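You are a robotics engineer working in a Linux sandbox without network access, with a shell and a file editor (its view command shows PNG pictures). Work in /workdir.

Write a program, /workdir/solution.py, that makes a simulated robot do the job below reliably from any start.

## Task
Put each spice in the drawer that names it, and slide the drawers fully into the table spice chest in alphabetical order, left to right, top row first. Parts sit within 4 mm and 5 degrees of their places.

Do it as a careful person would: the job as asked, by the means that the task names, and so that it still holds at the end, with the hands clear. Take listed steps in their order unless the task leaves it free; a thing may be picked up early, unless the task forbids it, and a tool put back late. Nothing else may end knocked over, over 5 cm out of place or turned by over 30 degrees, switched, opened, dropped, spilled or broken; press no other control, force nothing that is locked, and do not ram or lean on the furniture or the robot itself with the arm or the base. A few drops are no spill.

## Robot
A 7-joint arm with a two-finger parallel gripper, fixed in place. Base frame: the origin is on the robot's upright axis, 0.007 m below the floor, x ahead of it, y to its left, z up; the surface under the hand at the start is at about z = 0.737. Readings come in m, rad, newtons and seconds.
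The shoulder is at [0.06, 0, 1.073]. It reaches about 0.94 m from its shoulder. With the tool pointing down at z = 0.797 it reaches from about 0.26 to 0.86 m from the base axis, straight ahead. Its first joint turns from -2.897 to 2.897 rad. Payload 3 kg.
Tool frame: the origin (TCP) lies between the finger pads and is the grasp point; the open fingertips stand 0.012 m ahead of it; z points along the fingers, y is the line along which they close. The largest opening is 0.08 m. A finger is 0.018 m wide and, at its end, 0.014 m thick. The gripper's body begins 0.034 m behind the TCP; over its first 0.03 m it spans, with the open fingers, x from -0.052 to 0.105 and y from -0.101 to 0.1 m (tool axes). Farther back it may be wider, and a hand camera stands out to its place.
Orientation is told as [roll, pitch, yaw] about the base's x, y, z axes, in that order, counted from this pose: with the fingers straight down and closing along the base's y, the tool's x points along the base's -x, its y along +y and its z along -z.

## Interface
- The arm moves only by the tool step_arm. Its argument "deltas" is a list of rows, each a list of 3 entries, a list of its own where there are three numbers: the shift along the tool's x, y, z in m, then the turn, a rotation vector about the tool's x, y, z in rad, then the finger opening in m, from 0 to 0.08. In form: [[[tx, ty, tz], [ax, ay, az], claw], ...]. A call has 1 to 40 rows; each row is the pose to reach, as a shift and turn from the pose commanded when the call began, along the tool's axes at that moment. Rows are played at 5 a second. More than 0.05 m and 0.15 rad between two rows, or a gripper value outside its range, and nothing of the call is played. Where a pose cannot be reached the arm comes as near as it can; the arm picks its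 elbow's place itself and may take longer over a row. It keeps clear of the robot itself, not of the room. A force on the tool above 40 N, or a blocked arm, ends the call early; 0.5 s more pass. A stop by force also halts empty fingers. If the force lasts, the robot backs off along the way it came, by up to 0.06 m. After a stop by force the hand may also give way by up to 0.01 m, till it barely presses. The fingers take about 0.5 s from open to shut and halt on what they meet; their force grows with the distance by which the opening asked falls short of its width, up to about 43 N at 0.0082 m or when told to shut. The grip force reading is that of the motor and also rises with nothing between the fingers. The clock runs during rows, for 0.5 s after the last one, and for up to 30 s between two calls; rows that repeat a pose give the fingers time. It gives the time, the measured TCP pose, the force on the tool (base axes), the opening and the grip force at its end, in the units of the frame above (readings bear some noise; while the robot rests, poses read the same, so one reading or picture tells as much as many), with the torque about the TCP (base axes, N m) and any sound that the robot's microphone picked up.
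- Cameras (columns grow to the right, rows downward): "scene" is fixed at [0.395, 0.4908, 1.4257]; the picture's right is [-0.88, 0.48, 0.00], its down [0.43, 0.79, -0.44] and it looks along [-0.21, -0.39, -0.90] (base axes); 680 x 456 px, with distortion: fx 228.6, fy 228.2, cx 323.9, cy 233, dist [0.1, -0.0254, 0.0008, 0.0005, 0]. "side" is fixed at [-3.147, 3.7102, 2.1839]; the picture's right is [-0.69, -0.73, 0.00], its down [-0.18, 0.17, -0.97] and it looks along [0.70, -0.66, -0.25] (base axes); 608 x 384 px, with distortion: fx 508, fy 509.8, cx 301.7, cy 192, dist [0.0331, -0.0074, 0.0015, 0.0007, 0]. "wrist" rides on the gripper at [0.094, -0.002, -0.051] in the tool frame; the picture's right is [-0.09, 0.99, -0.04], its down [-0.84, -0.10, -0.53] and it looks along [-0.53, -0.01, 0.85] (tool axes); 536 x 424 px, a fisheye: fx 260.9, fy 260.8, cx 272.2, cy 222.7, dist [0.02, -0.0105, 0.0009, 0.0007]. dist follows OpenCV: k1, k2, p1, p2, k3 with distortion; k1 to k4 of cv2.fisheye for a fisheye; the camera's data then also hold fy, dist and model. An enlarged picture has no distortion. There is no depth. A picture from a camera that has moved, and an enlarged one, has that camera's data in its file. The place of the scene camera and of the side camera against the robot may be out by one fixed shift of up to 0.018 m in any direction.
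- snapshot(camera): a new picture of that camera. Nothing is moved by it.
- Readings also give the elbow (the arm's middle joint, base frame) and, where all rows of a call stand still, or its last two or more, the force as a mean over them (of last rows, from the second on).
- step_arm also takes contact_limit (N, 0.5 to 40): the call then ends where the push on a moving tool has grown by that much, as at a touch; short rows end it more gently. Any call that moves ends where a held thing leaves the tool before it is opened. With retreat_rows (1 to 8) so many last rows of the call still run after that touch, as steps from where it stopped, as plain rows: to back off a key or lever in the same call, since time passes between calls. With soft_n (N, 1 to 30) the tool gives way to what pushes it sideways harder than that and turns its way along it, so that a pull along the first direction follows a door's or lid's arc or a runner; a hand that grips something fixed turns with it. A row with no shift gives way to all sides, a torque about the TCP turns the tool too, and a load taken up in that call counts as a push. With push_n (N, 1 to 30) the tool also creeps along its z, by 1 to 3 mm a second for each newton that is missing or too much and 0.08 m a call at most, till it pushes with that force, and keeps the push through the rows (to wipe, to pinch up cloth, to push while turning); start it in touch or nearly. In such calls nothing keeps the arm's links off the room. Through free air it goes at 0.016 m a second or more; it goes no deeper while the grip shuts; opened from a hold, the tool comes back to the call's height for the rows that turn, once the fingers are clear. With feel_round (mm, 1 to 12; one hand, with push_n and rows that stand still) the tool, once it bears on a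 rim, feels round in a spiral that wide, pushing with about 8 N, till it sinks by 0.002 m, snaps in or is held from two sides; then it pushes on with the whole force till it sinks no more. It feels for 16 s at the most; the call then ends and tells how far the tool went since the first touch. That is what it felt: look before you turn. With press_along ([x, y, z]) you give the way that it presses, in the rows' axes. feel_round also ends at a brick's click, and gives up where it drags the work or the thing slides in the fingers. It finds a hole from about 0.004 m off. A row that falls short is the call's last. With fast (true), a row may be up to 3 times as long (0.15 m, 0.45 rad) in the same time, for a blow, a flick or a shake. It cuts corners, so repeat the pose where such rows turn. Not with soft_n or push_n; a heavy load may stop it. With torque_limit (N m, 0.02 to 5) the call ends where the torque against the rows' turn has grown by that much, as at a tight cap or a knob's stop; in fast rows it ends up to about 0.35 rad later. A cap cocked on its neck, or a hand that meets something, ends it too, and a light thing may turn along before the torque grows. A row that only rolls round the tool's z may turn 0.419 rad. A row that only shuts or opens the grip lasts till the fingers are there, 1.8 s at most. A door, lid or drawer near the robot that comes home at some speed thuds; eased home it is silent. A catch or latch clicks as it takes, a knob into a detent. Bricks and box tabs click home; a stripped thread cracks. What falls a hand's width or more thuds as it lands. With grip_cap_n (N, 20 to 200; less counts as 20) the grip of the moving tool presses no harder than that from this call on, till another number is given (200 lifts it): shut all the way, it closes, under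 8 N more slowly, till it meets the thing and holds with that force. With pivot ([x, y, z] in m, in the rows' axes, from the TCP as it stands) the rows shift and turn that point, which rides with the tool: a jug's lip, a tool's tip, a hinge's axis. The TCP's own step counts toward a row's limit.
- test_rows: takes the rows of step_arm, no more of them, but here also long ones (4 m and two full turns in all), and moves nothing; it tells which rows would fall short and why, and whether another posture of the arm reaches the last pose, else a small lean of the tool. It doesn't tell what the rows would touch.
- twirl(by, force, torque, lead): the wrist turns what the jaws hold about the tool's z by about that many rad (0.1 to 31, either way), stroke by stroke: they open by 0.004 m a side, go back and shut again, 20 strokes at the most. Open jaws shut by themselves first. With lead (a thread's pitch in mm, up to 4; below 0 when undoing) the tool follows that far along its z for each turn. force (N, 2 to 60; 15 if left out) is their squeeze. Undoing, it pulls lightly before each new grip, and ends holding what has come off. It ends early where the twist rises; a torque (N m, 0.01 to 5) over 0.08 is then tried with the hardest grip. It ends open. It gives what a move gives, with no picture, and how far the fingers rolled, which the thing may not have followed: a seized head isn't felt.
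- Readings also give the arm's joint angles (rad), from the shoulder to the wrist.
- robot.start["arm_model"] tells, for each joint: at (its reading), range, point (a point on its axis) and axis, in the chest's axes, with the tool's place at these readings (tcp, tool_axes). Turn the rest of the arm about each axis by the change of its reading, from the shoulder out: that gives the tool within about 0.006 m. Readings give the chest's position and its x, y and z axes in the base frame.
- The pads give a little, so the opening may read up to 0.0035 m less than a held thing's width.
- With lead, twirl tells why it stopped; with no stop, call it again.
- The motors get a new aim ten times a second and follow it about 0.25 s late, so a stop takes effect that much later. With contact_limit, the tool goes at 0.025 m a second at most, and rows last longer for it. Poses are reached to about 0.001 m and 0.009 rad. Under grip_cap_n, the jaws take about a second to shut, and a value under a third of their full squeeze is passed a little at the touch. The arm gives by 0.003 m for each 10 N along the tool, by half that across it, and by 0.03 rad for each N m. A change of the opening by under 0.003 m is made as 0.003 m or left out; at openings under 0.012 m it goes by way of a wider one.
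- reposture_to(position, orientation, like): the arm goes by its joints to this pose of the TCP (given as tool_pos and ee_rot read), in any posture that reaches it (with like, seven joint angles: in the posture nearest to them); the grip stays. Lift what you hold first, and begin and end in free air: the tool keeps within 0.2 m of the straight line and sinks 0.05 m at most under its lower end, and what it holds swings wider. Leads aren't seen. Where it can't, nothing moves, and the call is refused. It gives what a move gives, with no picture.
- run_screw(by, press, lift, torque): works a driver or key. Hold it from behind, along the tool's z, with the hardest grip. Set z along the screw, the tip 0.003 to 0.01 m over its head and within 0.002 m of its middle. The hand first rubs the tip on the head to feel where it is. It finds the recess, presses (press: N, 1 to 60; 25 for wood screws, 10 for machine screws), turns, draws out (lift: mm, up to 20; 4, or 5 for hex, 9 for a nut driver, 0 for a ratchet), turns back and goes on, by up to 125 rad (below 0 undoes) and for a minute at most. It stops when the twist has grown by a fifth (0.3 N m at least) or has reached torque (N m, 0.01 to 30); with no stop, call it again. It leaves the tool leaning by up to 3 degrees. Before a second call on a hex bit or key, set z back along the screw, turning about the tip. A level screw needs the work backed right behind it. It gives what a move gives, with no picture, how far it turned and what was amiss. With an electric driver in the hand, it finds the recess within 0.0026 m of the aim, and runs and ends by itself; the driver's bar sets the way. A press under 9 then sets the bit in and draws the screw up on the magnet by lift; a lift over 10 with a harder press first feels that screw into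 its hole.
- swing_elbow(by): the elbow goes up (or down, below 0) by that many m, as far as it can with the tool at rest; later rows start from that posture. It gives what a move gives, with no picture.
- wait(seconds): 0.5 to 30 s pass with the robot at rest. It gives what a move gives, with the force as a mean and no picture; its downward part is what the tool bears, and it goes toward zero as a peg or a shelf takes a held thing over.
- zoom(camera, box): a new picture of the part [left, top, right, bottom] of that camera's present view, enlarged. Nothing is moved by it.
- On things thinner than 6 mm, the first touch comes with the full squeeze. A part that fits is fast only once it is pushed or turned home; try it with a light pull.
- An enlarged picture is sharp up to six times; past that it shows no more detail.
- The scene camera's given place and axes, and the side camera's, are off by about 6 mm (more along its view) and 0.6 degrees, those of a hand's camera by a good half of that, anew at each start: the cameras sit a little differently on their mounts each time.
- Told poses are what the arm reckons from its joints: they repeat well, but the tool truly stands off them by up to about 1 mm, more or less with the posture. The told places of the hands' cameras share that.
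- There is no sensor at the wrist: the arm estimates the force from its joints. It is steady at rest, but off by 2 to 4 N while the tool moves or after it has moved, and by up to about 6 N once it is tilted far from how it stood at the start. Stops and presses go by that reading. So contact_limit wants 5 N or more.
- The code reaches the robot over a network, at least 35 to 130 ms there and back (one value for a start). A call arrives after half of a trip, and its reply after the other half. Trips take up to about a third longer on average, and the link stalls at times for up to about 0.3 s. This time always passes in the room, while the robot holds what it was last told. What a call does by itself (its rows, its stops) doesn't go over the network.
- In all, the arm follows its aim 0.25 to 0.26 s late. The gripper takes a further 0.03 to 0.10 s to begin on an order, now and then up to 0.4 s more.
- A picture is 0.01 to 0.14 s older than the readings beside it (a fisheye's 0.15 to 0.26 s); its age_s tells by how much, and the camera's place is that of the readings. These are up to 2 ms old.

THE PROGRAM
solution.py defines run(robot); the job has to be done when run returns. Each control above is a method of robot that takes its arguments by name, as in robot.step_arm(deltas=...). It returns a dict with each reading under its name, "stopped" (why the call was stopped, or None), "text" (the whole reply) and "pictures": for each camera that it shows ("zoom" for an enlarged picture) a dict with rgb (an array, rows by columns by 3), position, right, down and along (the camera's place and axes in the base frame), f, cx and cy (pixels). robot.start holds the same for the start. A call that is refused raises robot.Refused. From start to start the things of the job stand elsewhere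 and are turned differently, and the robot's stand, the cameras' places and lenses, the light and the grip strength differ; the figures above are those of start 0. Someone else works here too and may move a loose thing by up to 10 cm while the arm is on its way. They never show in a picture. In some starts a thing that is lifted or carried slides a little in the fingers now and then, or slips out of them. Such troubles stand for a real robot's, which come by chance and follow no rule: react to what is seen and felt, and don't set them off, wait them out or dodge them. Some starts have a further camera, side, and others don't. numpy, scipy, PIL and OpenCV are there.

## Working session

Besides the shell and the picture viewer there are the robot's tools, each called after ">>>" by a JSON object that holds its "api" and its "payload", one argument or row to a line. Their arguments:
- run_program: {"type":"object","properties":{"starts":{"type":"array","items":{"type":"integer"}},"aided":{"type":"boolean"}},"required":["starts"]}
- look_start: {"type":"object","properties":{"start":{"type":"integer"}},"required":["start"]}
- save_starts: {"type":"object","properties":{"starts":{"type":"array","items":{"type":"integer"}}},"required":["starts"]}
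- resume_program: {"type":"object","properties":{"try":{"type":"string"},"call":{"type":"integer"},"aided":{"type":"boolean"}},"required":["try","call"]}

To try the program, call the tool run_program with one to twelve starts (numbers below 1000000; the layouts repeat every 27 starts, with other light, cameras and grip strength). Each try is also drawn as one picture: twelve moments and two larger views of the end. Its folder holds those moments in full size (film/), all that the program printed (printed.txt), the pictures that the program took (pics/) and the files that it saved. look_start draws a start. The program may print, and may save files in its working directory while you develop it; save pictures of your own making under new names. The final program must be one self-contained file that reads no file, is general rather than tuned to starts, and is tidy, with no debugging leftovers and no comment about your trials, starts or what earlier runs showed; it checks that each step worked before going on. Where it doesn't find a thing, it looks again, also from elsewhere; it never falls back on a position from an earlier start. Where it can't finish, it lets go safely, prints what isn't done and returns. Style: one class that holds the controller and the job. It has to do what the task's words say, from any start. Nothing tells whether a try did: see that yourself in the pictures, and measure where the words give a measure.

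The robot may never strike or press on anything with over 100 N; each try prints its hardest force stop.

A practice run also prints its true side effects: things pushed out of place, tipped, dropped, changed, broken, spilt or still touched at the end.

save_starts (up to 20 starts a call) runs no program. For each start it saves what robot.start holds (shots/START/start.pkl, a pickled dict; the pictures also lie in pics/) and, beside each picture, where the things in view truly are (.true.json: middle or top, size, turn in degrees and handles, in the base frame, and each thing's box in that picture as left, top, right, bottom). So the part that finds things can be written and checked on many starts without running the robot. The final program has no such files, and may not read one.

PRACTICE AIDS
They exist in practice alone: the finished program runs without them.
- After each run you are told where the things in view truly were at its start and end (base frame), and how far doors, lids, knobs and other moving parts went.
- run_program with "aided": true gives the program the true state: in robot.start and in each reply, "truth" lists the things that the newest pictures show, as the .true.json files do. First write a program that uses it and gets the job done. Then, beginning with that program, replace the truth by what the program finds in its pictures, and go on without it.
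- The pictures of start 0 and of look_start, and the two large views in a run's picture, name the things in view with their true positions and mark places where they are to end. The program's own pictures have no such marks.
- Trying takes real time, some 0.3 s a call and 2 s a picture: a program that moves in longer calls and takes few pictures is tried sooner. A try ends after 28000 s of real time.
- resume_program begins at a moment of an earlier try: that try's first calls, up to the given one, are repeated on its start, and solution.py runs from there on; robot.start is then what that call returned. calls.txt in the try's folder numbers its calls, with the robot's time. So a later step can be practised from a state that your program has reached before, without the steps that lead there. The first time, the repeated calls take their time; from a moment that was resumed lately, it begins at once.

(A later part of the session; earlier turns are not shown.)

```bash
cd /workdir && cat src/c_arm.py src/d_table.py
```

```text
class SpiceChestJob:
    """The controller of the arm, its sight, and the job."""

    def __init__(self, robot):
        self.robot = robot
        self.note(robot.start)
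        self.aim = self.tool.copy()
        self.claw = WIDE_OPEN
        self.measure_arm(robot.start)
        self.mount_error = np.eye(4)
        self.lens = self.as_view(robot.start["pictures"]["wrist"])
        self.mount = np.linalg.inv(self.tool) @ self.lens.told
        self.hand_skin = self.outline_hand()
        self.table = self.shoulder[2] - 0.343
        self.table_pose = None
        self.scale = 1.03
        self.things = []
        self.held = None
        self.chest = None
        self.white = np.zeros(3)
        self.failed = []
        self.front_colours = {}
        self.lifted = set()
        self.filled = set()
        self.protrusion = {}
        self.tries = Counter()

    # The arm's model.

    def measure_arm(self, start):
        """Take the links' lengths from the arm's own description."""
        model = start["arm_model"]
        points, axes = np.array(model["point"]), np.array(model["axis"])
        hand = np.array(model["tcp"]) - points[5]
        self.shoulder = points[1] + start["chest position"]
        self.limits = np.array(model["range"])
        self.upper_arm = np.linalg.norm(points[3] - points[1])
        self.forearm = np.linalg.norm(points[5] - points[3])
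        self.forearm_kink = np.arccos(unit(points[5] - points[3]) @ axes[4])
        self.hand_length = hand @ axes[6]
        self.hand_offset = np.linalg.norm(hand - self.hand_length * axes[6])

    def forward(self, joints):
        """The tool's pose for joint angles, single or stacked."""
        model = self.robot.start["arm_model"]
        poses = frame(self.robot.start["chest position"])
        turns = np.moveaxis(joints - model["at"], -1, 0)
        for point, axis, turn in zip(np.array(model["point"]), unit(np.array(model["axis"])), turns):
            poses = poses @ frame(point, np.multiply.outer(turn, axis)) @ frame(-point)
        return poses @ frame(model["tcp"], Rotation.from_matrix(np.transpose(model["tool_axes"])).as_rotvec())

    def bearing(self, points):
        return np.arctan2(points[..., 1] - self.shoulder[1], points[..., 0] - self.shoulder[0])

    def radius(self, points):
        return np.linalg.norm(points[..., :2] - self.shoulder[:2], axis=-1)

    def posture(self, poses):
        """The easiest posture for each tool pose. Its strain is infinite where there is none."""
        roll = np.linspace(self.limits[6, 0] + 0.03, self.limits[6, 1] - 0.03, 72)
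        x, y, z, tcp = (poses[:, None, :3, k] for k in range(4))
        outward = y * np.sin(roll)[:, None] - x * np.cos(roll)[:, None]
        hinge = np.cross(outward, z)
        wrist = tcp - self.hand_length * z - self.hand_offset * outward
        span = np.linalg.norm(wrist - self.shoulder, axis=-1)
        line = unit(wrist - self.shoulder)
        left = unit(np.cross(UP, line))
        over = np.cross(line, left)
        opening = np.arccos(np.clip(
            (span ** 2 + self.forearm ** 2 - self.upper_arm ** 2) / (2 * span * self.forearm), -1, 1))
        dip = opening + self.forearm_kink
        sideways, upwards = dot(hinge, left), dot(hinge, over)
        needed = dot(hinge, line) / np.tan(dip) / (np.hypot(sideways, upwards) + 1e-9)
        swing = wrap(np.arcsin(np.clip(needed, -1, 1)) - np.arctan2(upwards, sideways))
        crest = over * np.cos(swing)[..., None] + left * np.sin(swing)[..., None]
        along = line * np.cos(dip)[..., None] - crest * np.sin(dip)[..., None]
        twist = np.arccos(np.clip(dot(hinge, np.cross(crest, line)), -1, 1))
        bend = np.arctan2(dot(along, outward), dot(along, z))
        slack = self.upper_arm + self.forearm - span
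        spare_roll = np.minimum(roll - self.limits[6, 0], self.limits[6, 1] - roll)
        strain = (2.0 * swing ** 2 + 0.5 * twist ** 2 + np.exp(-spare_roll / 0.15)
                  + np.exp(-np.maximum(slack, 0) / 0.01))
        strain[(slack < 1.0 * MM) | (span < 0.24) | (abs(needed) > 1) | (abs(swing) > 0.9)
               | (twist > 1.9) | (bend < self.limits[5, 0] + 0.1) | (bend > 2.3)] = np.inf
        best = np.arange(len(poses)), strain.argmin(axis=1)
        return SimpleNamespace(strain=strain[best], roll=roll[best[1]], wrist=wrist[best], hinge=hinge[best],
                               along=along[best], bend=bend[best],
                               knuckle=wrist[best] + outward[best] * self.hand_offset / 2)

    @staticmethod
    def outline_hand():
        """Points on the edges of the hand without its fingers, in the tool frame."""
        camera = frame((0.09, 0, -0.05)) @ about(1, -0.57)
        angle, depth = grid(np.arange(16) * np.pi / 8, (-0.29, -0.11))
        return np.vstack([
            box_skin(*HAND_BODY, 0.007, 2), box_skin((-0.053, -0.016, -0.084), (-0.03, 0.016, -0.044), 0.007, 2),
            place(camera, box_skin((-0.016, -0.015, -0.03), (0.014, 0.015, -0.002), 0.007, 2)),
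            np.linspace((0.03, 0, -0.082), (0.075, 0, -0.064), 7), 0.047 * heading(angle) + np.outer(depth, UP)])

    @staticmethod
    def outline_fingers(opening):
        """Points on both fingers at an opening, or at each of several, in the tool frame."""
        sections = [(12, 6, 0, 14.5), (9, 9, 0, 14.5), (1, 9, 0, 14.5), (-6, 9, 0, 14.5),
                    (-15, 10, 12, 21), (-24, 10.5, 12, 27), (-33, 10.5, 12, 27)]
        points = np.array([(x * MM, side * y * MM, z * MM, side)
                           for z, half, inner, outer in sections for side in (-1, 1)
                           for x in (-half, 0, half) for y in np.linspace(inner, outer, 3)])
        return points[:, :3] + np.multiply.outer(opening, np.outer(points[:, 3], (0, 0.5, 0)))

    def clearance(self, points, ignore=(), table=True):
        """How far each point is from the table and from the things on it."""
        nearest = points[..., 2] - self.table if table else np.ones(points.shape[:-1])
        nearest = np.minimum(nearest, 0.1)
        if self.table_pose is not None:
            x, y, z = np.moveaxis(place(np.linalg.inv(self.table_pose), points), -1, 0)
            to_walls = np.minimum(TABLE_HALF[0] - x, TABLE_HALF[1] + y)
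            nearest = np.minimum(nearest, to_walls + np.interp(z, (0.14, 0.2), (0.02, -0.02)))
        for thing in self.things:
            if thing in ignore or thing is self.held:
                continue
            low, high = thing.shape.bounds * thing.size
            offset = points - place(thing.pose, (low + high) / 2)
            near = np.einsum("...i,...i", offset, offset) < (nearest.clip(0) + np.linalg.norm(high - low) / 2) ** 2
            local = place(np.linalg.inv(thing.pose), points[near])
            for low, high in thing.shape.boxes * thing.size:
                nearest[near] = np.minimum(nearest[near], box_distance(local, low, high))
        return nearest

    def hand_clearance(self, poses, more=(), ignore=()):
        """How far the hand, with more sets of points in its frame, is from everything at each pose."""
        room = self.clearance(place(poses, np.vstack([self.hand_skin, *more])), ignore).min(axis=-1)
        for chest in self.of_shape(CHEST):
            ledge = place(np.linalg.inv(poses) @ chest.pose, box_skin(*CHEST.boxes[0] * chest.size, 0.012, 2))
            round_axis = np.stack([np.hypot(ledge[..., 0], ledge[..., 1]), ledge[..., 2]], axis=-1)
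            to_wrist = box_distance(round_axis, (-1, -0.29), (0.05, -0.11))
            room = np.minimum(room, np.minimum(to_wrist, box_distance(ledge, *HAND_BODY)).min(axis=-1))
        return room

    def arm_clearance(self, posture):
        """How far the wrist and the forearm are from everything, for each posture."""
        aside, back, size = np.array([(0, 0, 0.052), (0.04, 0, 0.055), (0.08, 0, 0.055), (0.085, 0.06, 0.04),
                                      (0.08, 0.12, 0.035), (0.04, 0.18, 0.05), (0, 0.24, 0.06), (0, 0.32, 0.06)]).T
        centres = (posture.wrist[:, None] + posture.hinge[:, None] * aside[:, None]
                   - posture.along[:, None] * back[:, None])
        return np.minimum((self.clearance(centres) - size).min(axis=1), self.clearance(posture.knuckle) - 0.052)

    def effort(self, poses, opening, touching=(), ignore=()):
        """How awkward each tool pose is: infinite if out of reach or too near anything.

        The fingers alone may meet the things in touching; those in ignore don't count at all.
        """
        posture = self.posture(poses)
        cost = posture.strain + barrier(self.arm_clearance(posture), 0.012, 0.015)
        fine = np.isfinite(cost)
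        fingers = place(poses[fine], self.outline_fingers(np.broadcast_to(opening, len(poses))[fine]))
        cost[fine] += barrier(self.clearance(fingers, [*touching, *ignore], table=False).min(axis=1), 2.5 * MM, 2 * MM)
        fine = np.isfinite(cost)
        cost[fine] += barrier(self.hand_clearance(poses[fine], ignore=ignore), 4 * MM, 7 * MM)
        for failed in self.failed:
            distance, angle = gap(failed, poses)
            cost += 3 * np.exp(-(distance / 0.1) ** 2 - (angle / 0.35) ** 2)
        return cost

    # Moving.

    def note(self, reply):
        """Keep the readings of a reply."""
        self.reply = reply
        turn = Rotation.from_euler("xyz", reply["ee_rot"]).as_rotvec()
        self.tool = frame(reply["tool_pos"], turn) @ FINGERS_DOWN
        self.opening = reply["opening"]

    def as_rows(self, poses):
        relative = np.linalg.inv(self.aim) @ poses
        return [[shift.tolist(), turn.tolist(), float(self.claw)]
                for shift, turn in zip(relative[:, :3, 3], turn_of(relative))]

    def in_reach(self, way):
        """Whether the arm, from its present posture, can follow a way."""
        rows = self.as_rows(way[::-1][::len(way) // 40 + 1][::-1])
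        for before, row in zip(rows, rows[1:]):
            if np.linalg.norm(np.subtract(row[1], before[1])) > np.pi:
                row[1] = (row[1] - 2 * np.pi * unit(np.array(row[1]))).tolist()
        return "would fall short" not in self.robot.test_rows(deltas=rows)["text"]

    def play(self, poses, **options):
        """Move through poses that lie a row apart. True if the tool got to the last one."""
        while len(poses):
            count = min(40, len(poses))
            count = max(1, int(np.cumprod(gap(self.aim, poses[:count])[1] < 3.0).sum()))
            self.note(self.robot.step_arm(deltas=self.as_rows(poses[:count]), **options))
            self.aim, poses = poses[count - 1], poses[count:]
            distance, angle = gap(self.aim, self.tool)
            if self.reply["stopped"] or distance > 4 * MM or angle > 0.04:
                self.aim = self.tool.copy()
                return False
            drift = np.linalg.inv(self.aim) @ self.tool
            self.aim = self.aim @ frame(0.25 * drift[:3, 3], 0.25 * turn_of(drift))
        return True

    def slide(self, goal, step=0.02, rest=1, **options):
        """Move straight to a pose, by at most a step in each row."""
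        whole = np.linalg.inv(self.aim) @ goal
        distance, angle = gap(self.aim, goal)
        count = int(np.ceil(max(distance / step, angle / min(0.12, 6 * step), 1)))
        share = np.minimum(np.arange(1, count + rest + 1) / count, 1.0)[:, None]
        return self.play(self.aim @ frame(share * whole[:3, 3], share * turn_of(whole)), **options)

    def set_claw(self, opening, rows=2, **options):
        self.claw = float(np.clip(opening, 0.0, WIDE_OPEN))
        self.note(self.robot.step_arm(deltas=self.as_rows(np.stack([self.aim] * rows)), **options))

    def as_station(self, pose, roll):
        """A pose as radius, bearing, height, yaw against the bearing (on the wrist's side) and lean."""
        position, upright = pose[:3, 3], pose @ FINGERS_DOWN
        yaw, bearing = yaw_of(upright), self.bearing(position)
        lean = turn_of(about(2, -yaw) @ upright)
        return np.array([self.radius(position), bearing, position[2], wrap(yaw - bearing + roll) - roll, *lean[:2]])

    def through(self, stations, step):
        """The rows of a smooth way through stations."""
        def poses(at):
            position = self.shoulder * (1, 1, 0) + at[:, :1] * heading(at[:, 1]) + at[:, 2:3] * UP
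            lean = frame(turn=np.pad(at[:, 4:], ((0, 0), (0, 1))))
            return frame(position) @ about(2, at[:, 1] + at[:, 3]) @ lean @ FINGERS_DOWN

        fine = np.vstack([np.linspace(a, b, 12) for a, b in zip(stations, stations[1:])])
        way = poses(fine)
        distance, angle = gap(way[:-1], way[1:])
        rows = np.r_[0, np.cumsum(np.maximum(distance / step, angle / min(0.14, 5 * step)) + 1e-9)]
        count = int(rows[-1]) + 3
        pace = np.minimum(np.minimum(np.arange(1, count + 1), np.arange(count, 0, -1)) / 3, 1.0)
        at = np.cumsum(pace) / pace.sum() * rows[-1]
        return poses(np.stack([np.interp(at, rows, column) for column in fine.T], axis=1))

    def routes(self, goal, step):
        """Clear ways to a pose, the plainest first. A load is kept from passing over other things."""
        start = self.as_station(self.aim, self.reply["joint angles"][6])
        end = self.as_station(goal, self.posture(goal[None]).roll[0])
        more = [self.outline_fingers(max(self.opening, self.claw))]
        if self.held:
            more.append(place(self.held.in_hand, box_skin(*self.held.shape.bounds * self.held.size, 0.012)))
        ends = np.stack([self.aim, goal])
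        room_at_ends = np.minimum(self.hand_clearance(ends, more) - 1.5 * MM, 7 * MM)
        arm_room = min(0.012, self.arm_clearance(self.posture(ends)).min() - 5 * MM)
        lowest = min(start[2], end[2])
        levels = [None, max(start[2], end[2])] + [self.table + h for h in (0.1, 0.14, 0.19, 0.25)
                                                  if self.table + h > lowest + 0.015]
        plans = {}
        for level, first, last in product(levels, *[(0, 0.06, -0.06, 0.12, -0.12, 0.2, 0.3)] * 2):
            stations = np.array([start, start, start, end, end, end])
            if level is not None:
                stations[1:5, 2] = np.maximum(stations[1:5, 2], level)
            stations[2:4, 0] -= first, last
            if any(shift and radius < 0.3 for shift, radius in zip((first, last), stations[2:4, 0])):
                continue
            legs = np.diff(stations, axis=0)
            cost = np.hypot(legs[:, 0], legs[:, 1] * stations[1:, 0]).sum() + 0.3 * (abs(first) + abs(last))
            cost += abs(legs[:, 2]).sum() * (8 if self.held else 1)
            if self.held:
                cost += 0.1 * self.overflight(place(self.through(stations, 0.03), more[1][::5]))
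            plans[stations.round(2).tobytes()] = cost, stations
        tight = []
        for cost, stations in sorted(plans.values(), key=lambda plan: plan[0]):
            way = self.through(stations, 0.015)
            posture = self.posture(way)
            if not np.isfinite(posture.strain[2:]).all() or self.arm_clearance(posture).min() < arm_room:
                continue
            from_ends = np.linalg.norm(way[:, None, :3, 3] - ends[:, :3, 3], axis=-1)
            wanted = np.minimum(0.014, (room_at_ends + 0.1 * from_ends).min(axis=1))
            room = self.hand_clearance(way, more)
            if (room >= wanted).all():
                yield self.through(stations, step)
            elif (room >= np.minimum(wanted, 3 * MM)).all():
                tight.append((cost + 50 * np.maximum(wanted - room, 0).sum(), stations))
        for _, stations in sorted(tight, key=lambda plan: plan[0]):
            yield self.through(stations, step)

    def overflight(self, points):
        """In how many rows of a way any of the points is above another thing."""
        above = np.zeros(len(points))
        for thing in self.things:
            if thing is not self.held and thing.shape is not BOARD:
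                low, high = (thing.shape.bounds * thing.size)[:, :2]
                distance = box_distance(place(np.linalg.inv(thing.pose), points)[..., :2], low, high)
                above += np.clip(1 - distance.min(axis=1) / 0.025, 0, 1)
        return above.sum()

    def travel(self, goal, *onward):
        """Go through free air to a pose from which the onward poses are in reach. True if the tool got there."""
        _, _, upper_twist, _, lower_twist, _, _ = np.abs(self.reply["joint angles"])
        if (upper_twist > 1.1 or lower_twist > 1.6) and gap(self.aim, goal)[0] > 0.05 and not self.held:
            self.unwind()
        for attempt in range(2):
            way = None
            for way in islice(self.routes(goal, 0.022 if self.held else 0.04), 20 if self.held or attempt else 2):
                if self.in_reach(np.array([*way, *onward])):
                    arrived = self.play(np.array([*way, goal, goal]))
                    if arrived or self.reply["stopped"]:
                        return arrived
                    break
            if way is None or attempt or self.held:
                break
            self.unwind()
        return False

    def unwind(self):
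        """With an empty hand, go by the joints to an easy posture high over the table."""
        for _ in range(4):
            now = np.array(self.reply["joint angles"])
            easy = np.r_[self.bearing(self.tool[:3, 3]), EASY_POSTURE, np.clip(now[4] + now[6], *0.7 * self.limits[6])]
            leads = np.array(list(product((0.5, 0, 1), repeat=4)))[:, (0, 1, 0, 2, 3, 3, 3)]
            vias = now + leads * (easy - now)
            ways = np.concatenate([np.linspace(now, vias, 13, axis=1), np.linspace(vias, easy, 13, axis=1)[:, 1:]], 1)
            poses = self.forward(ways)
            gone = np.cumsum(np.linalg.norm(np.diff(poses[..., :3, 3], axis=1), axis=-1), axis=1)
            for index in np.argsort(gone[:, -1]):
                room = self.hand_clearance(poses[index, 1:], [self.outline_fingers(self.opening)])
                if (room > np.minimum(0.02 + 0.2 * gone[index], 0.06)).all():
                    for pose, joints in zip(poses[index, 6::6], ways[index, 6::6]):
                        turn = Rotation.from_matrix((pose @ FINGERS_DOWN)[:3, :3]).as_euler("xyz")
                        self.note(self.robot.reposture_to(
                            position=pose[:3, 3].tolist(), orientation=turn.tolist(), like=joints.tolist()))
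                        self.aim = self.tool.copy()
                    return
            self.back_off()

    def back_off(self):
        """Move the hand a little way up, or else off the chest."""
        front = -self.chest.pose[:3, 1] if self.chest else UP
        ways = unit(np.array([UP, -self.aim[:3, 2], UP + front, front]))
        poses = frame(np.multiply.outer(np.linspace(0.01, 0.05, 5), ways)) @ self.aim
        skin = np.vstack([self.hand_skin, self.outline_fingers(self.opening)])
        room = self.clearance(place(poses, skin), self.loose_drawers() + self.of_shape(BOARD, *SPICES.values()), table=False)
        self.slide(poses[-1, np.minimum(room.min(axis=-1), 2 * MM).sum(axis=0).argmax()])

    # Pictures.

    def as_view(self, picture, on_hand=True):
        """A picture with its camera's data, and a mask of the pixels that the hand leaves free."""
        axes = np.stack([picture["right"], picture["down"], picture["along"]], axis=1)
        view = SimpleNamespace(
            rgb=picture["rgb"], told=frame(picture["position"], Rotation.from_matrix(axes).as_rotvec()),
            focal=np.array([picture["f"], picture.get("fy", picture["f"])]),
            middle=np.array([picture["cx"], picture["cy"]]), model=picture.get("model"), dist=picture.get("dist"),
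            on_hand=on_hand, free=np.ones(picture["rgb"].shape[:2], np.uint8))
        if on_hand:
            tool = np.linalg.inv(self.camera(view)) @ self.tool
            sections = self.outline_fingers(self.opening).reshape(-1, 2, 9, 3)
            parts = [sections[k:k + 2, side].reshape(-1, 3) for k in range(len(sections) - 1) for side in (0, 1)]
            parts += [box_skin((0.0, y, -0.08), (0.021, y + 0.02, -0.034), 1) for y in np.arange(-5, 5) * 0.02]
            for part in parts:
                grown = (part[:, None] + 2 * MM * np.vstack([np.eye(3), -np.eye(3)])).reshape(-1, 3)
                cv2.fillConvexPoly(view.free, cv2.convexHull(self.pixels(view, place(tool, grown)).astype(np.int32)), 0)
        return self.with_slopes(view)

    @staticmethod
    def with_slopes(view):
        """Add to a view its brightness slopes, and the slope under which an edge is lost in the grain."""
        smooth = cv2.GaussianBlur(view.rgb.astype(np.float32), (0, 0), 0.6 if view.dist is not None else 0.9)
        view.slopes = [cv2.Sobel(smooth, -1, 1 - k, k, scale=1 / 8) for k in (0, 1)]
        view.inner = cv2.erode(view.free, np.ones((7, 7), np.uint8), borderValue=0)
        steepness = np.linalg.norm(view.slopes[0][::3, ::3], axis=-1)
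        view.noise = 2.0 * np.median(steepness) + 0.6
        view.faint = 1.5 * view.noise / (np.median(smooth[::3, ::3]) + 12.0)
        return view

    def camera(self, view):
        return view.told @ self.mount_error if view.on_hand else view.told

    @staticmethod
    def pixels(view, points):
        """Where points of the camera's frame show in a view."""
        flat = points[..., :2] / np.maximum(points[..., 2:], 1e-3)
        if view.model == "fisheye":
            angle = np.arctan2(np.linalg.norm(points[..., :2], axis=-1), points[..., 2])[..., None]
            flat = unit(points[..., :2]) * angle * np.polyval(np.r_[view.dist[::-1], 1.0], angle ** 2)
        elif view.dist is not None:
            flat = flat * np.polyval([view.dist[1], view.dist[0], 1.0], np.minimum(dot(flat, flat), 4.0))[..., None]
        return flat * view.focal + view.middle

    def project(self, view, points):
        return self.pixels(view, place(np.linalg.inv(self.camera(view)), points))

    def snapshot(self):
        return self.as_view(self.robot.snapshot(camera="wrist")["pictures"]["wrist"])

    def close_up(self, target, reach):
        """An enlarged picture of what lies within reach of a point."""
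        centre = place(np.linalg.inv(self.tool @ self.mount @ self.mount_error), target)
        across = unit(np.cross(centre, (0, 1, 0)))
        rim = centre + reach * heading(np.arange(16) * np.pi / 8)[:, :2] @ [across, unit(np.cross(centre, across))]
        spots = self.pixels(self.lens, rim)
        size = np.array(self.lens.rgb.shape[1::-1])
        low = np.clip(spots.min(axis=0), 0, size - 40)
        high = np.clip(spots.max(axis=0), low + 39, size - 1)
        box = [int(value) for value in (*low, *high)]
        return self.as_view(self.robot.zoom(camera="wrist", box=box)["pictures"]["zoom"])

    def go_look(self, target, eye, yaw=None):
        """Bring the hand's camera to a place from which it sees a target, with the hand near a yaw."""
        ahead = unit(target - eye)
        right = unit(np.cross(heading(self.bearing(target)) - 0.5 * UP * np.sign(ahead[2]), ahead) + 1e-6)
        facing = frame(eye)
        facing[:3, :3] = np.stack([right, np.cross(ahead, right), ahead], axis=1)
        spin, nod = grid(np.arange(24) * np.pi / 12, (0.0, 0.2, 0.4))
        poses = facing @ about(2, spin) @ about(0, -nod) @ np.linalg.inv(self.mount @ self.mount_error)
        posture = self.posture(poses)
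        room = np.minimum(self.hand_clearance(poses, [self.outline_fingers(WIDE_OPEN)]), self.arm_clearance(posture))
        cost = posture.strain + 0.5 * nod + np.exp(-posture.bend / 0.2) + np.where(room < 0.025, np.inf, 0)
        if yaw is None:
            cost += 0.3 * abs(posture.roll - self.reply["joint angles"][6])
        else:
            cost += 1.5 * abs(wrap(yaw_of(poses @ FINGERS_DOWN) - yaw))
        return any(np.isfinite(cost[index]) and self.travel(poses[index]) for index in np.argsort(cost)[:3])

    def flatten(self, view, plane, half, pitch):
        """A view as it falls on a frame's xy plane (x along the columns), and where that is valid."""
        xs, ys = (np.arange(-round(h / pitch), round(h / pitch) + 1) * pitch for h in np.broadcast_to(half, 2))
        points = np.stack([*np.meshgrid(xs, ys), np.zeros((len(ys), len(xs)))], axis=-1)
        seen = place(np.linalg.inv(self.camera(view)) @ plane, points)
        spots = self.pixels(view, seen).astype(np.float32)
        shrink = pitch * view.focal[0] / np.linalg.norm(seen[len(ys) // 2, len(xs) // 2])
        rgb = view.rgb.astype(np.float32)
        if shrink > 1.3:
            rgb = cv2.GaussianBlur(rgb, (0, 0), 0.35 * shrink)
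        image = cv2.remap(rgb, spots, None, cv2.INTER_LINEAR, borderMode=cv2.BORDER_REPLICATE)
        valid = cv2.remap(view.free, spots, None, cv2.INTER_NEAREST) > 0
        return image, valid & (unit(seen)[..., 2] > 0.5)

    # The table.

    def find_table(self, views):
        """Fit the table's outline. Its frame has x away from the robot."""
        pitch, half = 0.008, 1.2
        middle = np.array([self.shoulder[0] + 0.5, 0.0, self.table])
        field = 0.0
        for view in views:
            image, valid = self.flatten(view, frame(middle), half, pitch)
            field += edge_field(image, 0.02) * ndimage.binary_erosion(valid, iterations=3)
        field /= np.maximum(abs(field), 1.0) ** 0.5
        size = len(field)
        depth, width = np.round(TABLE_HALF / pitch).astype(int)
        best = -np.inf
        for yaw in np.radians(np.arange(-80, 80, 1.0)):
            crosswise = (field * np.exp(-2j * yaw)).real.astype(np.float32)
            turn = cv2.getRotationMatrix2D((size // 2, size // 2), np.degrees(yaw), 1)
            crosswise = cv2.GaussianBlur(cv2.warpAffine(crosswise, turn, (size, size)), (0, 0), 1.5)
            long_side = cv2.blur(crosswise, (1, 2 * width + 1))
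            short_side = -cv2.blur(crosswise, (2 * depth + 1, 1))
            score = sum(np.roll(long_side, side * depth, 1) + np.roll(short_side, side * width, 0) for side in (-1, 1))
            offsets = (np.arange(size) - size // 2) * pitch
            robot = place(about(2, -yaw), self.shoulder - middle)
            score[:, abs(offsets - TABLE_HALF[0] - robot[0] - 0.2) > 0.15] = -np.inf
            score[abs(offsets - robot[1]) > TABLE_HALF[1]] = -np.inf
            row, column = np.unravel_index(score.argmax(), score.shape)
            if score[row, column] > best:
                best = score[row, column]
                self.table_pose = frame(middle) @ about(2, yaw) @ frame((offsets[column], offsets[row], 0))
        return best

    def outline_table(self):
        """Find the table from the first pictures, then again with views from over its middle to both ends."""
        views = [self.lens, self.as_view(self.robot.start["pictures"]["scene"], on_hand=False)]
        self.find_table(views)
        for yaw in (-1.2, 1.2):
            if self.travel(self.overview(yaw)):
                views.append(self.snapshot())
        self.find_table(views)
        return views

    def overview(self, yaw):
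        """A pose of the tool high over the table, clear of everything."""
        return self.table_pose @ frame((-0.18, 0, 0.32)) @ about(2, yaw) @ FINGERS_DOWN

    def survey(self, shift=0.0):
        """Pictures of the whole table from above."""
        spots = [(-0.2, y) for y in np.linspace(0.42, -0.42, 4)] + [(0.1, y) for y in np.linspace(-0.42, 0.42, 5)]
        views = []
        for x, y in spots:
            target = place(self.table_pose, (x + shift, y * (1 - 4 * abs(shift)), 0))
            if self.go_above(target, 0.31):
                views.append(self.snapshot())
        return views

    def go_above(self, target, height):
        """Bring the camera as nearly over a target as the arm and the room allow."""
        inward = -heading(self.bearing(target))
        to_middle = unit((self.table_pose[:3, 3] - target) * (1, 1, 0))
        eye = target + height * UP + inward * max(self.radius(target) - 0.82, 0)
        return any(self.go_look(target, eye + shift) for shift in (0, 0.05 * inward, 0.06 * to_middle, 0.13 * to_middle))
```

```bash
cd /workdir && cat src/e_sight.py src/f_find.py
```

```text
    # Finding shapes in pictures.

    def new_thing(self, shape, pose):
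        return SimpleNamespace(key=object(), shape=shape, pose=pose, size=np.full(3, self.scale), name=None)

    def edges_on(self, views, plane, half, pitch, cover=()):
        """The edges that the views show on a plane, the nearer views counting more, without those of known things."""
        if not views:
            raise Setback("the camera can't get over the place")
        total, weights = 0.0, 1e-6
        for view in views:
            image, valid = self.flatten(self.covered(view, cover), plane, half, pitch)
            valid = ndimage.binary_erosion(valid, iterations=2)
            x, y, z = place(np.linalg.inv(plane), self.camera(view)[:3, 3]) / pitch
            rows, columns = (np.arange(size) - size // 2 for size in valid.shape)
            weight = valid * (z ** 2 / ((columns - x) ** 2 + (rows[:, None] - y) ** 2 + z ** 2)) ** 4
            grain = z / view.focal[0]
            total += weight * edge_field(image, view.faint / max(grain, 1.0), max(0.7, 0.6 * grain))
            weights += weight
        return (total / weights).astype(np.complex64)

    def covered(self, view, things):
        """A view in which the things are masked; of a board only the rim."""
        free = view.free.copy()
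        for thing in things:
            low, high = thing.shape.bounds * thing.size + np.array([[-2], [2]]) * MM
            parts = thing.shape.boxes * thing.size + np.array([[-2], [2]]) * MM
            if thing.shape is DRAWER:
                parts = [((low[0], -2 * MM, 0), high), parts[-1]]
            elif thing.shape is BOARD:
                parts = [(np.minimum(a, b) - (1.5 * MM, 1.5 * MM, a[2]), np.maximum(a, b) + 1.5 * MM)
                         for a, b in zip(*[(BOARD.points + way * BOARD.directions)[BOARD.points[:, 2] > 0] * thing.size
                                           for way in (-7 * MM, 7 * MM)])]
            for low, high in parts:
                corners = np.array(list(product(*zip(low, high))))
                spots = self.project(view, place(thing.pose, (corners[:, None] + corners).reshape(-1, 3) / 2))
                cv2.fillConvexPoly(free, cv2.convexHull(spots.clip(-5000, 5000).round().astype(np.int32)), 0)
        return SimpleNamespace(**{**vars(view), "free": free, "inner": view.inner & free})

    def matches(self, field, plane, pitch, shape, blur, count, face=np.eye(4)):
        """The best places on a plane for a shape's outline from above, as things with a score."""
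        points, directions = contour(shape, UP * 10)
        if shape.parts is None:
            on_top = (abs(points[:, 2] - shape.level) < 3 * MM) & (abs(directions[:, 2]) < 0.7)
            points, directions = points[on_top], directions[on_top]
        points, directions = place(face, points), directions @ face[:3, :3].T
        middle = np.r_[(points[:, :2].min(axis=0) + points[:, :2].max(axis=0)) / 2, shape.level] * self.scale
        offsets = (points * self.scale - middle) @ (1, 1j, 0) / pitch
        votes = -(directions @ (1, 1j, 0)) ** 2 / len(points)
        reach = abs(offsets).max()
        size = [fft.next_fast_len(int(length + reach) + 1) for length in field.shape]
        spectrum = ndimage.fourier_gaussian(fft.fft2(field, size), blur / pitch)
        best, best_yaw = np.full(field.shape, -1.0, np.float32), np.zeros(field.shape)
        for yaw in np.linspace(0, 2 * np.pi, 2 * int(2 * reach * pitch / blur + 4), endpoint=False):
            kernel, turned = np.zeros(size, np.complex64), np.round(offsets * np.exp(1j * yaw))
            np.add.at(kernel, (turned.imag.astype(int), turned.real.astype(int)), votes * np.exp(2j * yaw))
            score = fft.ifft2(spectrum * fft.fft2(kernel).conj()).real[:len(field), :field.shape[1]]
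            best_yaw[score > best] = yaw
            np.maximum(best, score, out=best)
        found = []
        for _ in range(count):
            row, column = np.unravel_index(best.argmax(), best.shape)
            spot = frame(((column - best.shape[1] // 2) * pitch, (row - len(best) // 2) * pitch, 0))
            found.append(self.new_thing(shape, plane @ spot @ about(2, best_yaw[row, column]) @ frame(-middle) @ face))
            found[-1].score = best[row, column]
            cv2.circle(best, (int(column), int(row)), int(np.ptp(points[:, 0]) / pitch), -1.0, -1)
        return found

    def edges_near(self, view, thing, window):
        """For the points of a thing's edges that should show, the picture's best edge within a window (m) of each."""
        eye = self.camera(view)[:3, 3]
        local, directions = contour(thing.shape, place(np.linalg.inv(thing.pose), eye) / thing.size)
        points = place(thing.pose, local * thing.size)
        spots = self.project(view, points)
        along = self.project(view, points + MM * directions @ thing.pose[:3, :3].T) - spots
        zoom = view.focal[0] / np.linalg.norm(points - eye, axis=1)
        shown = (sample(view.inner, spots) > 0) & (np.linalg.norm(along, axis=1) > 0.3 * MM * zoom)
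        for other in self.things:
            if other is not thing and other.shape in (CHEST, DRAWER):
                inside = np.linalg.inv(other.pose)
                boxes = other.shape.boxes * other.size + np.array([[-2], [2]]) * MM * (1 if other.shape is DRAWER else -1)
                shown &= ~hidden_by(boxes, place(inside, points), place(inside, eye))
        if shown.sum() < 8:
            return None
        local, spots, along, zoom = local[shown], spots[shown], unit(along[shown]), zoom[shown]
        normal = along[:, ::-1] * (1, -1)
        steps = np.linspace(-1.2, 1.2, 41)
        reach = np.maximum(window * zoom, 1.5)
        probes = spots[:, None] + (reach[:, None] * steps)[..., None] * normal[:, None]
        spread = (zoom[:, None] * np.linspace(-1, 1, 5) * MM)[..., None] * along[:, None]
        dx, dy = (sample(slope, probes[:, :, None] + spread[:, None]).mean(axis=2) for slope in view.slopes)
        across, lengthwise = (np.linalg.norm(dx * way[:, :1, None] + dy * way[:, 1:, None], axis=-1)
                              for way in (normal, along))
        peaks = (across[:, 1:-1] >= across[:, :-2]) & (across[:, 1:-1] > across[:, 2:])
        clear = np.maximum(across - 1.3 * lengthwise - across.min(axis=1)[:, None], 0)[:, 1:-1] * peaks
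        index, best = np.arange(len(spots)), (clear * np.exp(-0.8 * steps[1:-1] ** 2)).argmax(axis=1)
        before, peak, after = (across[index, best + k] for k in range(3))
        offset = steps[best + 1] + (steps[1] - steps[0]) * np.clip(
            (after - before) / (4 * peak - 2 * after - 2 * before + 1e-9), -0.5, 0.5)
        trust = clear[index, best] ** 2 / (clear[index, best] ** 2 + view.noise ** 2)
        return SimpleNamespace(local=local, normal=normal, spots=spots + normal * (offset * reach)[:, None], trust=trust,
                               reach=reach, support=trust * np.exp(-offset ** 2), share=shown.mean())

    def fit(self, views, thing, windows, freedom, mount_freedom=(0,) * 6):
        """Move a thing's model onto the edges in the views, in ever narrower windows (mm). Gives their support.

        The freedoms tell how far shift, turn, size and stretch of the thing, and the camera's mount, may be off.
        """
        spread = np.r_[np.pad(freedom, (0, 10 - len(freedom))), mount_freedom]
        moves = np.diag(spread)[spread > 0]
        pose, size, mount_error = thing.pose, thing.size, self.mount_error

        def apply(amounts):
            change = amounts @ moves
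            thing.pose = pose @ frame(change[:3], change[3:6])
            thing.size = size * (1 + change[6] + change[7:10])
            self.mount_error = mount_error @ frame(change[10:13], change[13:])

        def misses(amounts):
            apply(amounts)
            return np.concatenate([dot(self.project(view, place(thing.pose, edges.local * thing.size)) - edges.spots,
                                       edges.normal) for view, edges in seen])

        state, seen = np.zeros(len(moves)), []
        for window in windows:
            seen = [(view, edges) for view in views if (edges := self.edges_near(view, thing, window * MM))]
            if not seen:
                return 0.0
            trust, reach = (np.concatenate([getattr(edges, name) for _, edges in seen]) for name in ("trust", "reach"))
            miss = misses(state)
            slopes = np.stack([(misses(state + 1e-3 * move) - miss) / 1e-3 for move in np.eye(len(state))], axis=1)
            step = np.zeros(len(state))
            for softness in (1.0, 0.5, 0.3, 0.3):
                weight = trust / (1 + ((miss + slopes @ step) / (softness * reach)) ** 2) / (0.5 * reach) ** 2
                step = -np.linalg.solve(slopes.T * weight @ slopes + np.eye(len(state)), slopes.T * weight @ miss + state)
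            state = state + step
            apply(state)
        share = max(edges.share for _, edges in seen)
        return np.concatenate([edges.support for _, edges in seen]).mean() * min(1.0, share / (0.7 if thing.shape.parts else 0.2))

    def refit(self, views, thing, windows, freedom, least):
        """Fit a thing anew, unless the edges give less than the least support. True if they did bear it out."""
        pose = thing.pose
        score = self.fit(views, thing, windows, freedom)
        self.log("refit", thing, score)
        if score < least:
            thing.pose = pose
        return score >= least

    def ground(self, points, margin=3 * MM):
        """The height of the table or board under each point."""
        heights = np.full(points.shape[:-1], self.table)
        for board in self.of_shape(BOARD):
            low, high = BOARD.bounds * board.size
            beyond = box_distance(place(np.linalg.inv(board.pose), points)[..., :2], low[:2], high[:2])
            heights = np.where(beyond < margin, self.table + high[2], heights)
        return heights

    def of_shape(self, *shapes):
        return [thing for thing in self.things if any(thing.shape is shape for shape in shapes)]

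    @staticmethod
    def middle(thing):
        return place(thing.pose, thing.shape.bounds.mean(axis=0) * thing.size)

    def spot(self, shape, views, region, half, count=1, pitch=0.8 * MM, cover=()):
        """The likeliest places of a shape that stands on a region's plane, the best first."""
        plane = region @ frame(shape.level * self.scale * UP)
        field = self.edges_on(views, plane, half, pitch, cover)
        found = self.matches(field, plane, pitch, shape, max(pitch, MM), count)
        if shape.kind == "ginger":
            turned_over = frame(shape.bounds[1, 2] * self.scale * UP) @ about(1, np.pi)
            found += self.matches(field, plane, pitch, shape, max(pitch, MM), count, turned_over)
        if shape is DRAWER:
            reversal = frame((0, DRAWER.bounds[1, 1] * self.scale, 0)) @ about(2, np.pi)
            found += [self.new_thing(shape, thing.pose @ reversal) for thing in found]
        for thing in found:
            nearest = sorted(views, key=lambda view: np.linalg.norm(view.told[:3, 3] - thing.pose[:3, 3]))[:4]
            thing.score = self.fit(nearest, thing, (3, 2, 1.5, 1, 1), ON_PLANE)
        return sorted(found, key=lambda thing: -thing.score)

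    def tint(self, view, thing):
        """A spice's redness and blueness against the table's, and its brightness against what is round it."""
        rim = contour(thing.shape, place(np.linalg.inv(thing.pose), self.camera(view)[:3, 3]))[0] * thing.size
        core = thing.shape.parts[0].mean(axis=0) * thing.size
        inner, outer = (np.log(np.median(sample(view.rgb, self.project(view, place(thing.pose, points))), axis=0) + 8.0)
                        for points in (core + 0.55 * (rim - core), rim + 0.012 * unit(rim - core)))
        return np.r_[(inner - self.white)[::2] - (inner - self.white)[1], (inner - outer).mean()]

    def off_colour(self, view, spice):
        """What a spice's score loses for its tint."""
        wanted = TINTS[spice.shape.kind]
        misfit = (self.tint(view, spice) - wanted) / ((0.1, 0.1, 0.3) + 0.15 * np.abs(wanted))
        return 0.04 * max(dot(misfit, misfit) - 2.0, 0.0)

    def blobs(self, views, region, half):
        """Places where edges close round something small that is not known yet, the clearest first."""
        pitch, plane = 2 * MM, region @ frame(0.011 * UP)
        field = self.edges_on(views, plane, half, pitch, self.things)
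        offsets = (np.arange(-12, 13) + 1j * np.arange(-12, 13)[:, None]) * pitch
        ring = (abs(offsets) > 5 * MM) & (abs(offsets) < 24 * MM)
        score = signal.fftconvolve(field, ring * np.exp(-2j * np.angle(offsets)) / ring.sum(), "same").real
        spread = ndimage.gaussian_filter(abs(field), 6) - abs(ndimage.gaussian_filter(field, 6))
        score = ndimage.gaussian_filter(np.minimum(score, spread), 1.5)
        rows, columns = np.nonzero((score == ndimage.maximum_filter(score, 25)) & (score > 0.06))
        order = np.argsort(-score[rows, columns])
        spots = np.stack([columns - score.shape[1] // 2, rows - len(score) // 2, 0 * rows], axis=1)[order] * pitch
        return list(place(plane, spots))

    # Finding the things.

    def look_round(self):
        """Find the table, the chest, the boards, the drawers and the spices."""
        self.outline_table()
        views = self.search_chest()
        tops = [self.flatten(view, self.table_pose, TABLE_HALF - 0.1, 0.02) for view in views]
        self.white = np.log(np.median(np.vstack([image[valid] for image, valid in tops]), axis=0) + 8.0)
        self.note_drawers(views, self.table_pose, TABLE_HALF - 0.02)
        self.note_boards(views)
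        self.search(views, self.table_pose, TABLE_HALF - 0.02)

    def search_chest(self):
        """Survey the table till the chest is found. Gives the survey's views."""
        for shift in (0.0, 0.04, -0.04):
            views = self.survey(shift)
            if views and self.find_chest(views):
                return views
        raise Setback("the chest is nowhere to be seen")

    def find_chest(self, views):
        """Find the chest. Seen from all sides it gives the table's height, the scale and the camera's mount."""
        self.things = [thing for thing in self.things if thing.shape is not CHEST]
        found, mount_error = [], self.mount_error
        for lift in (-0.012, 0.0, 0.012):
            plane = raised(self.table_pose, CHEST.level * self.scale + lift)
            field = self.edges_on(views, plane, TABLE_HALF - 0.05, 4 * MM)
            found += self.matches(field, plane, 4 * MM, CHEST, 5 * MM, 1)
        best = max(found, key=lambda thing: thing.score)
        freedom = (0.02, 0.02, 0.02, 0, 0, 0.2, 0.04)
        chest = max((self.new_thing(CHEST, best.pose @ about(2, turn)) for turn in (0, np.pi)),
                    key=lambda thing: self.fit(views, thing, (12, 9, 7, 5, 4, 3, 3), freedom))
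        self.things.insert(0, chest)
        middle, inward, views = self.middle(chest), yaw_of(chest.pose) + np.pi / 2, list(views)
        looks = [(inward, rise, self.bearing(middle) + yaw) for rise, yaw in ((1.45, 2.9), (1.2, 1.45), (1.45, 0), (1.2, -1.4))]
        looks += [(inward + side, rise, inward + side) for side, rise in ((-0.6, 0.6), (0, 0.4), (0.6, 0.6))]
        for direction, rise, yaw in looks:
            if self.go_look(middle, middle + 0.26 * (UP * np.sin(rise) - heading(direction) * np.cos(rise)), yaw):
                views.append(self.close_up(middle, 0.13))
        windows = (14, 12, 10, 8, 7, 6, 5, 4, 3, 2, 1.5, 1, 1)
        if self.fit(views, chest, windows, freedom, (0.004,) * 3 + (0.008,) * 3) < 0.55:
            self.mount_error, self.things[0] = mount_error, self.chest or chest
            return False
        self.chest, self.scale = chest, chest.size[0]
        self.table = self.table_pose[2, 3] = chest.pose[2, 3]
        return True

    def is_vacant(self, thing):
        """Whether a thing would stand beside the known ones, not in them."""
        low, high = thing.shape.bounds * thing.size
        core = place(thing.pose, np.linspace((0, low[1] + 0.02, 5 * MM), (0, high[1] - 0.02, 5 * MM), 9))
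        return all(box_distance(place(np.linalg.inv(other.pose), core), *other.shape.bounds * other.size).min() > 0
                   for other in self.of_shape(CHEST, DRAWER, thing.shape))

    def note_boards(self, views):
        plane = raised(self.table_pose, BOARD.level)
        field = self.edges_on(views, plane, TABLE_HALF - 0.02, 3 * MM, self.things)
        found = self.matches(field, plane, 3 * MM, BOARD, 4 * MM, 5)
        for board in found:
            board.pose[2, 3], board.size = self.table, np.ones(3)
            board.score += self.fit(views, board, (12, 9, 6, 4, 3, 2, 1.5), (0.01, 0.01, 0, 0, 0, 0.1, 0, 0.06, 0.06))
        for board in sorted(found, key=lambda thing: -thing.score):
            if board.score > (0.8 if len(self.of_shape(BOARD)) < 2 else 1.2) and self.is_vacant(board):
                self.things.append(board)

    def note_drawers(self, views, region, half):
        """Add the drawers that the views show and that are not known yet, as yet without their names."""
        missing = len(NAMES) - len(self.of_shape(DRAWER))
        if missing > 0:
            for drawer in self.spot(DRAWER, views, region, half, missing + 1, 1.5 * MM, self.of_shape(CHEST, DRAWER)):
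                if drawer.score > 0.36 and self.is_vacant(drawer):
                    self.things.append(drawer)

    def search(self, views, region, half):
        """Take a close look at whatever is new in the views of a region, till nothing is missing."""
        self.note_drawers(views, region, half)
        for drawer in sorted(self.of_shape(DRAWER), key=lambda thing: self.bearing(self.middle(thing))):
            if drawer.name is None and not self.name_drawer(drawer):
                self.things.remove(drawer)
        for blob in self.blobs(views, region, half)[:2 * len(self.missing_spices()) + 4]:
            if self.missing_spices() and self.clearance(blob[None], self.of_shape(BOARD), table=False)[0] > 2 * MM:
                self.name_spice(blob)

    def known(self, shape, name):
        return next((thing for thing in self.of_shape(shape) if thing.name == name), None)

    def missing_spices(self):
        return [name for name in NAMES if name not in self.filled and not self.known(SPICES[name], name)]

    def look_down(self, target, reach):
        if not self.go_above(target, 0.24):
            raise Setback("the camera can't get over the place")
        return self.close_up(target, reach)

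    def name_drawer(self, drawer):
        """Read the label on a drawer's floor. Where a spice covers it, know the drawer again by its front's colour."""
        view = self.look_down(self.middle(drawer), 0.075)
        if self.fit([view], drawer, (4, 3, 2, 1.5, 1, 1), ON_PLANE) < 0.65:
            return False
        label = drawer.pose @ frame(np.array([0, 60, 3.75]) * MM * self.scale) @ about(0, np.pi)
        image, _ = self.flatten(view, label, np.array([22, 9]) * MM * self.scale, 0.2 * MM * self.scale)
        tone = cv2.GaussianBlur(np.log(image.mean(axis=2) + 12.0), (0, 0), 1)
        ink = cv2.morphologyEx(tone, cv2.MORPH_BLACKHAT, np.ones((15, 15), np.uint8))
        likeness = {name: cv2.matchTemplate(ink, lettering(name, 169), cv2.TM_CCOEFF_NORMED).max() for name in NAMES}
        front = place(drawer.pose, np.linspace((-20, 3, 33.5), (20, 3, 33.5), 21) * MM * self.scale)
        colour = np.log(np.median(sample(view.rgb, self.project(view, front)), axis=0) + 8.0)
        name = max(likeness, key=likeness.get)
        if likeness[name] < 0.6:
            unlike = {name: np.std(known - colour) for name, known in self.front_colours.items()}
            name = min(unlike, key=unlike.get, default=None)
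            if name is None or name in self.protrusion or unlike[name] > 0.12:
                return False
        self.front_colours.setdefault(name, colour)
        self.forget(self.known(DRAWER, name))
        self.filled.discard(name)
        drawer.name = name
        return True

    def forget(self, thing):
        self.things = [other for other in self.things if other is not thing]

    def best_spice(self, view, names, spot, half):
        """Of the named spices, the one that fits a close picture best by its outline and its colour."""
        found = []
        around = spot + 0.025 * heading(np.arange(8) * np.pi / 4)
        for name, height in product(names, np.unique(self.ground(around))):
            for spice in self.spot(SPICES[name], [view], frame((*spot[:2], height)), half, cover=self.things):
                spice.score -= self.off_colour(view, spice) + 0.15 * (self.ground(self.middle(spice)) != height)
                spice.name = name
                found.append(spice)
        return max(found, key=lambda thing: thing.score)

    def name_spice(self, blob):
        """Look at a blob, and keep it if it is a spice."""
        spice = self.best_spice(self.look_down(blob, 0.07), NAMES, blob, 0.06)
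        rival = self.known(spice.shape, spice.name)
        if spice.score > (rival.score if rival else 0.42):
            self.forget(rival)
            self.things.append(spice)

    def check_neighbours(self):
        """Find anew the loose drawers below the camera that no longer stand where they did."""
        view = self.snapshot()
        for drawer in self.loose_drawers():
            offset = self.middle(drawer) - view.told[:3, 3]
            edges = self.edges_near(view, drawer, 2.5 * MM)
            if np.hypot(*offset[:2]) < 0.22 and edges and edges.share > 0.7 and edges.support.mean() < 0.42:
                self.find(DRAWER, drawer.name)
                return False
        return True

    def loose_drawers(self):
        return [thing for thing in self.of_shape(DRAWER) if thing.name not in self.protrusion and thing is not self.held]

    def find(self, shape, name):
        """A fresh close look at a drawer or spice. If it is gone, look round its place, then over the whole table."""
        thing = self.known(shape, name)
        last = self.middle(thing) if thing else None
        for shift in (None, 0.03, -0.03, None):
            thing = self.known(shape, name)
            if thing:
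                view = self.look_down(self.middle(thing), 0.075 if shape is DRAWER else 0.055)
                if self.confirm(thing, view):
                    return thing, view
                self.forget(thing)
            if shift is not None:
                self.search(self.survey(shift), self.table_pose, TABLE_HALF - 0.02)
            elif last is not None:
                sideways = 0.06 * heading(self.bearing(last) + np.pi / 2)
                views = [self.snapshot() for side in (-1, 1) if self.go_above(last + side * sideways, 0.3)]
                self.search(views, frame((*last[:2], self.table)), 0.17)
                last = None
        raise Setback(f"the {name} {'drawer ' * (shape is DRAWER)}is nowhere to be seen")

    def confirm(self, thing, view):
        """Measure a thing anew in a close picture from above. False if it isn't there."""
        if thing.shape is DRAWER:
            return self.fit([view], thing, (4, 3, 2, 1.5, 1, 1), ON_PLANE) > 0.65
        self.forget(thing)
        seen = self.best_spice(view, [thing.name], self.middle(thing), 0.05)
        thing.pose, thing.score = seen.pose, seen.score
        self.things.append(thing)
        return thing.score > 0.42


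    def spice_inside(self, drawer, view):
        """A drawer's spice as it best fits on its floor in a close picture from above, with the room at its ends."""
        cavity, free = CAVITY * self.scale, np.zeros_like(view.free)
        corners = self.project(view, place(drawer.pose, box_skin(*cavity, 1)))
        cv2.fillConvexPoly(free, cv2.convexHull(corners.astype(np.int32)), 1)
        brightened = SimpleNamespace(**{**vars(view), "rgb": np.sqrt(view.rgb * np.float32(255)), "free": free})
        found = self.spot(SPICES[drawer.name], [self.with_slopes(brightened)],
                          drawer.pose @ frame(FLOOR_MIDDLE * self.scale), np.ptp(cavity, axis=0)[:2] / 2, 3)
        for spice in found:
            body = place(np.linalg.inv(drawer.pose) @ spice.pose, np.vstack(spice.shape.parts) * spice.size)
            side_room, spice.end_room, _ = np.minimum(body - cavity[0], cavity[1] - body).min(axis=0)
            spice.score += 50 * min(min(side_room, spice.end_room) + 2 * MM, 0) - self.off_colour(view, spice) / 2
        spice = max(found, key=lambda thing: thing.score)
        self.log("inside", spice, (spice.score, self.off_colour(view, spice), spice.end_room))
        return spice

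    def inspect_chest(self):
        """Measure the chest from the front, and how far each drawer stands out of it."""
        for attempt in range(3):
            if attempt:
                self.search_chest()
            face, inward = place(self.chest.pose, SLOTS.mean(axis=0) + 0.017 * UP), yaw_of(self.chest.pose) + np.pi / 2
            views = []
            for side, rise in ((-0.55, 0.65), (0.55, 0.65), (0, 0.5), (0, 0.9), (-0.7, 1.0), (0.7, 1.0)):
                eye = face + 0.25 * (UP * np.sin(rise) - heading(inward + side) * np.cos(rise))
                if len(views) < 2 and self.go_look(face, eye):
                    views.append(self.close_up(face, 0.12))
            if self.refit(views, self.chest, (8, 6, 4, 3, 2, 1.5, 1, 1), ON_PLANE, 0.55):
                break
        for name in list(self.protrusion):
            self.measure_protrusion(name, views)
        self.log("slots", self.chest, views)

    def measure_protrusion(self, name, views):
        """Find a drawer along its slot. If it isn't there, it has to be looked for in front of the chest."""
        self.forget(self.known(DRAWER, name))
        drawer = max((self.new_thing(DRAWER, self.resting(name, out)) for out in np.arange(0, 0.068, 2 * MM)),
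                     key=lambda thing: self.fit(views, thing, (2,), (1e-5,)))
        self.things.append(drawer)
        drawer.name = name
        if self.refit(views, drawer, (2, 1.5, 1, 1), (0.5 * MM, 3 * MM, 0.3 * MM), 0.55):
            self.protrusion[name] = -(np.linalg.inv(self.slot(name)) @ drawer.pose)[1, 3]
        else:
            del self.protrusion[name]
            drawer.pose = self.slot(name, 0.1)
            drawer.pose[2, 3] = self.table
```

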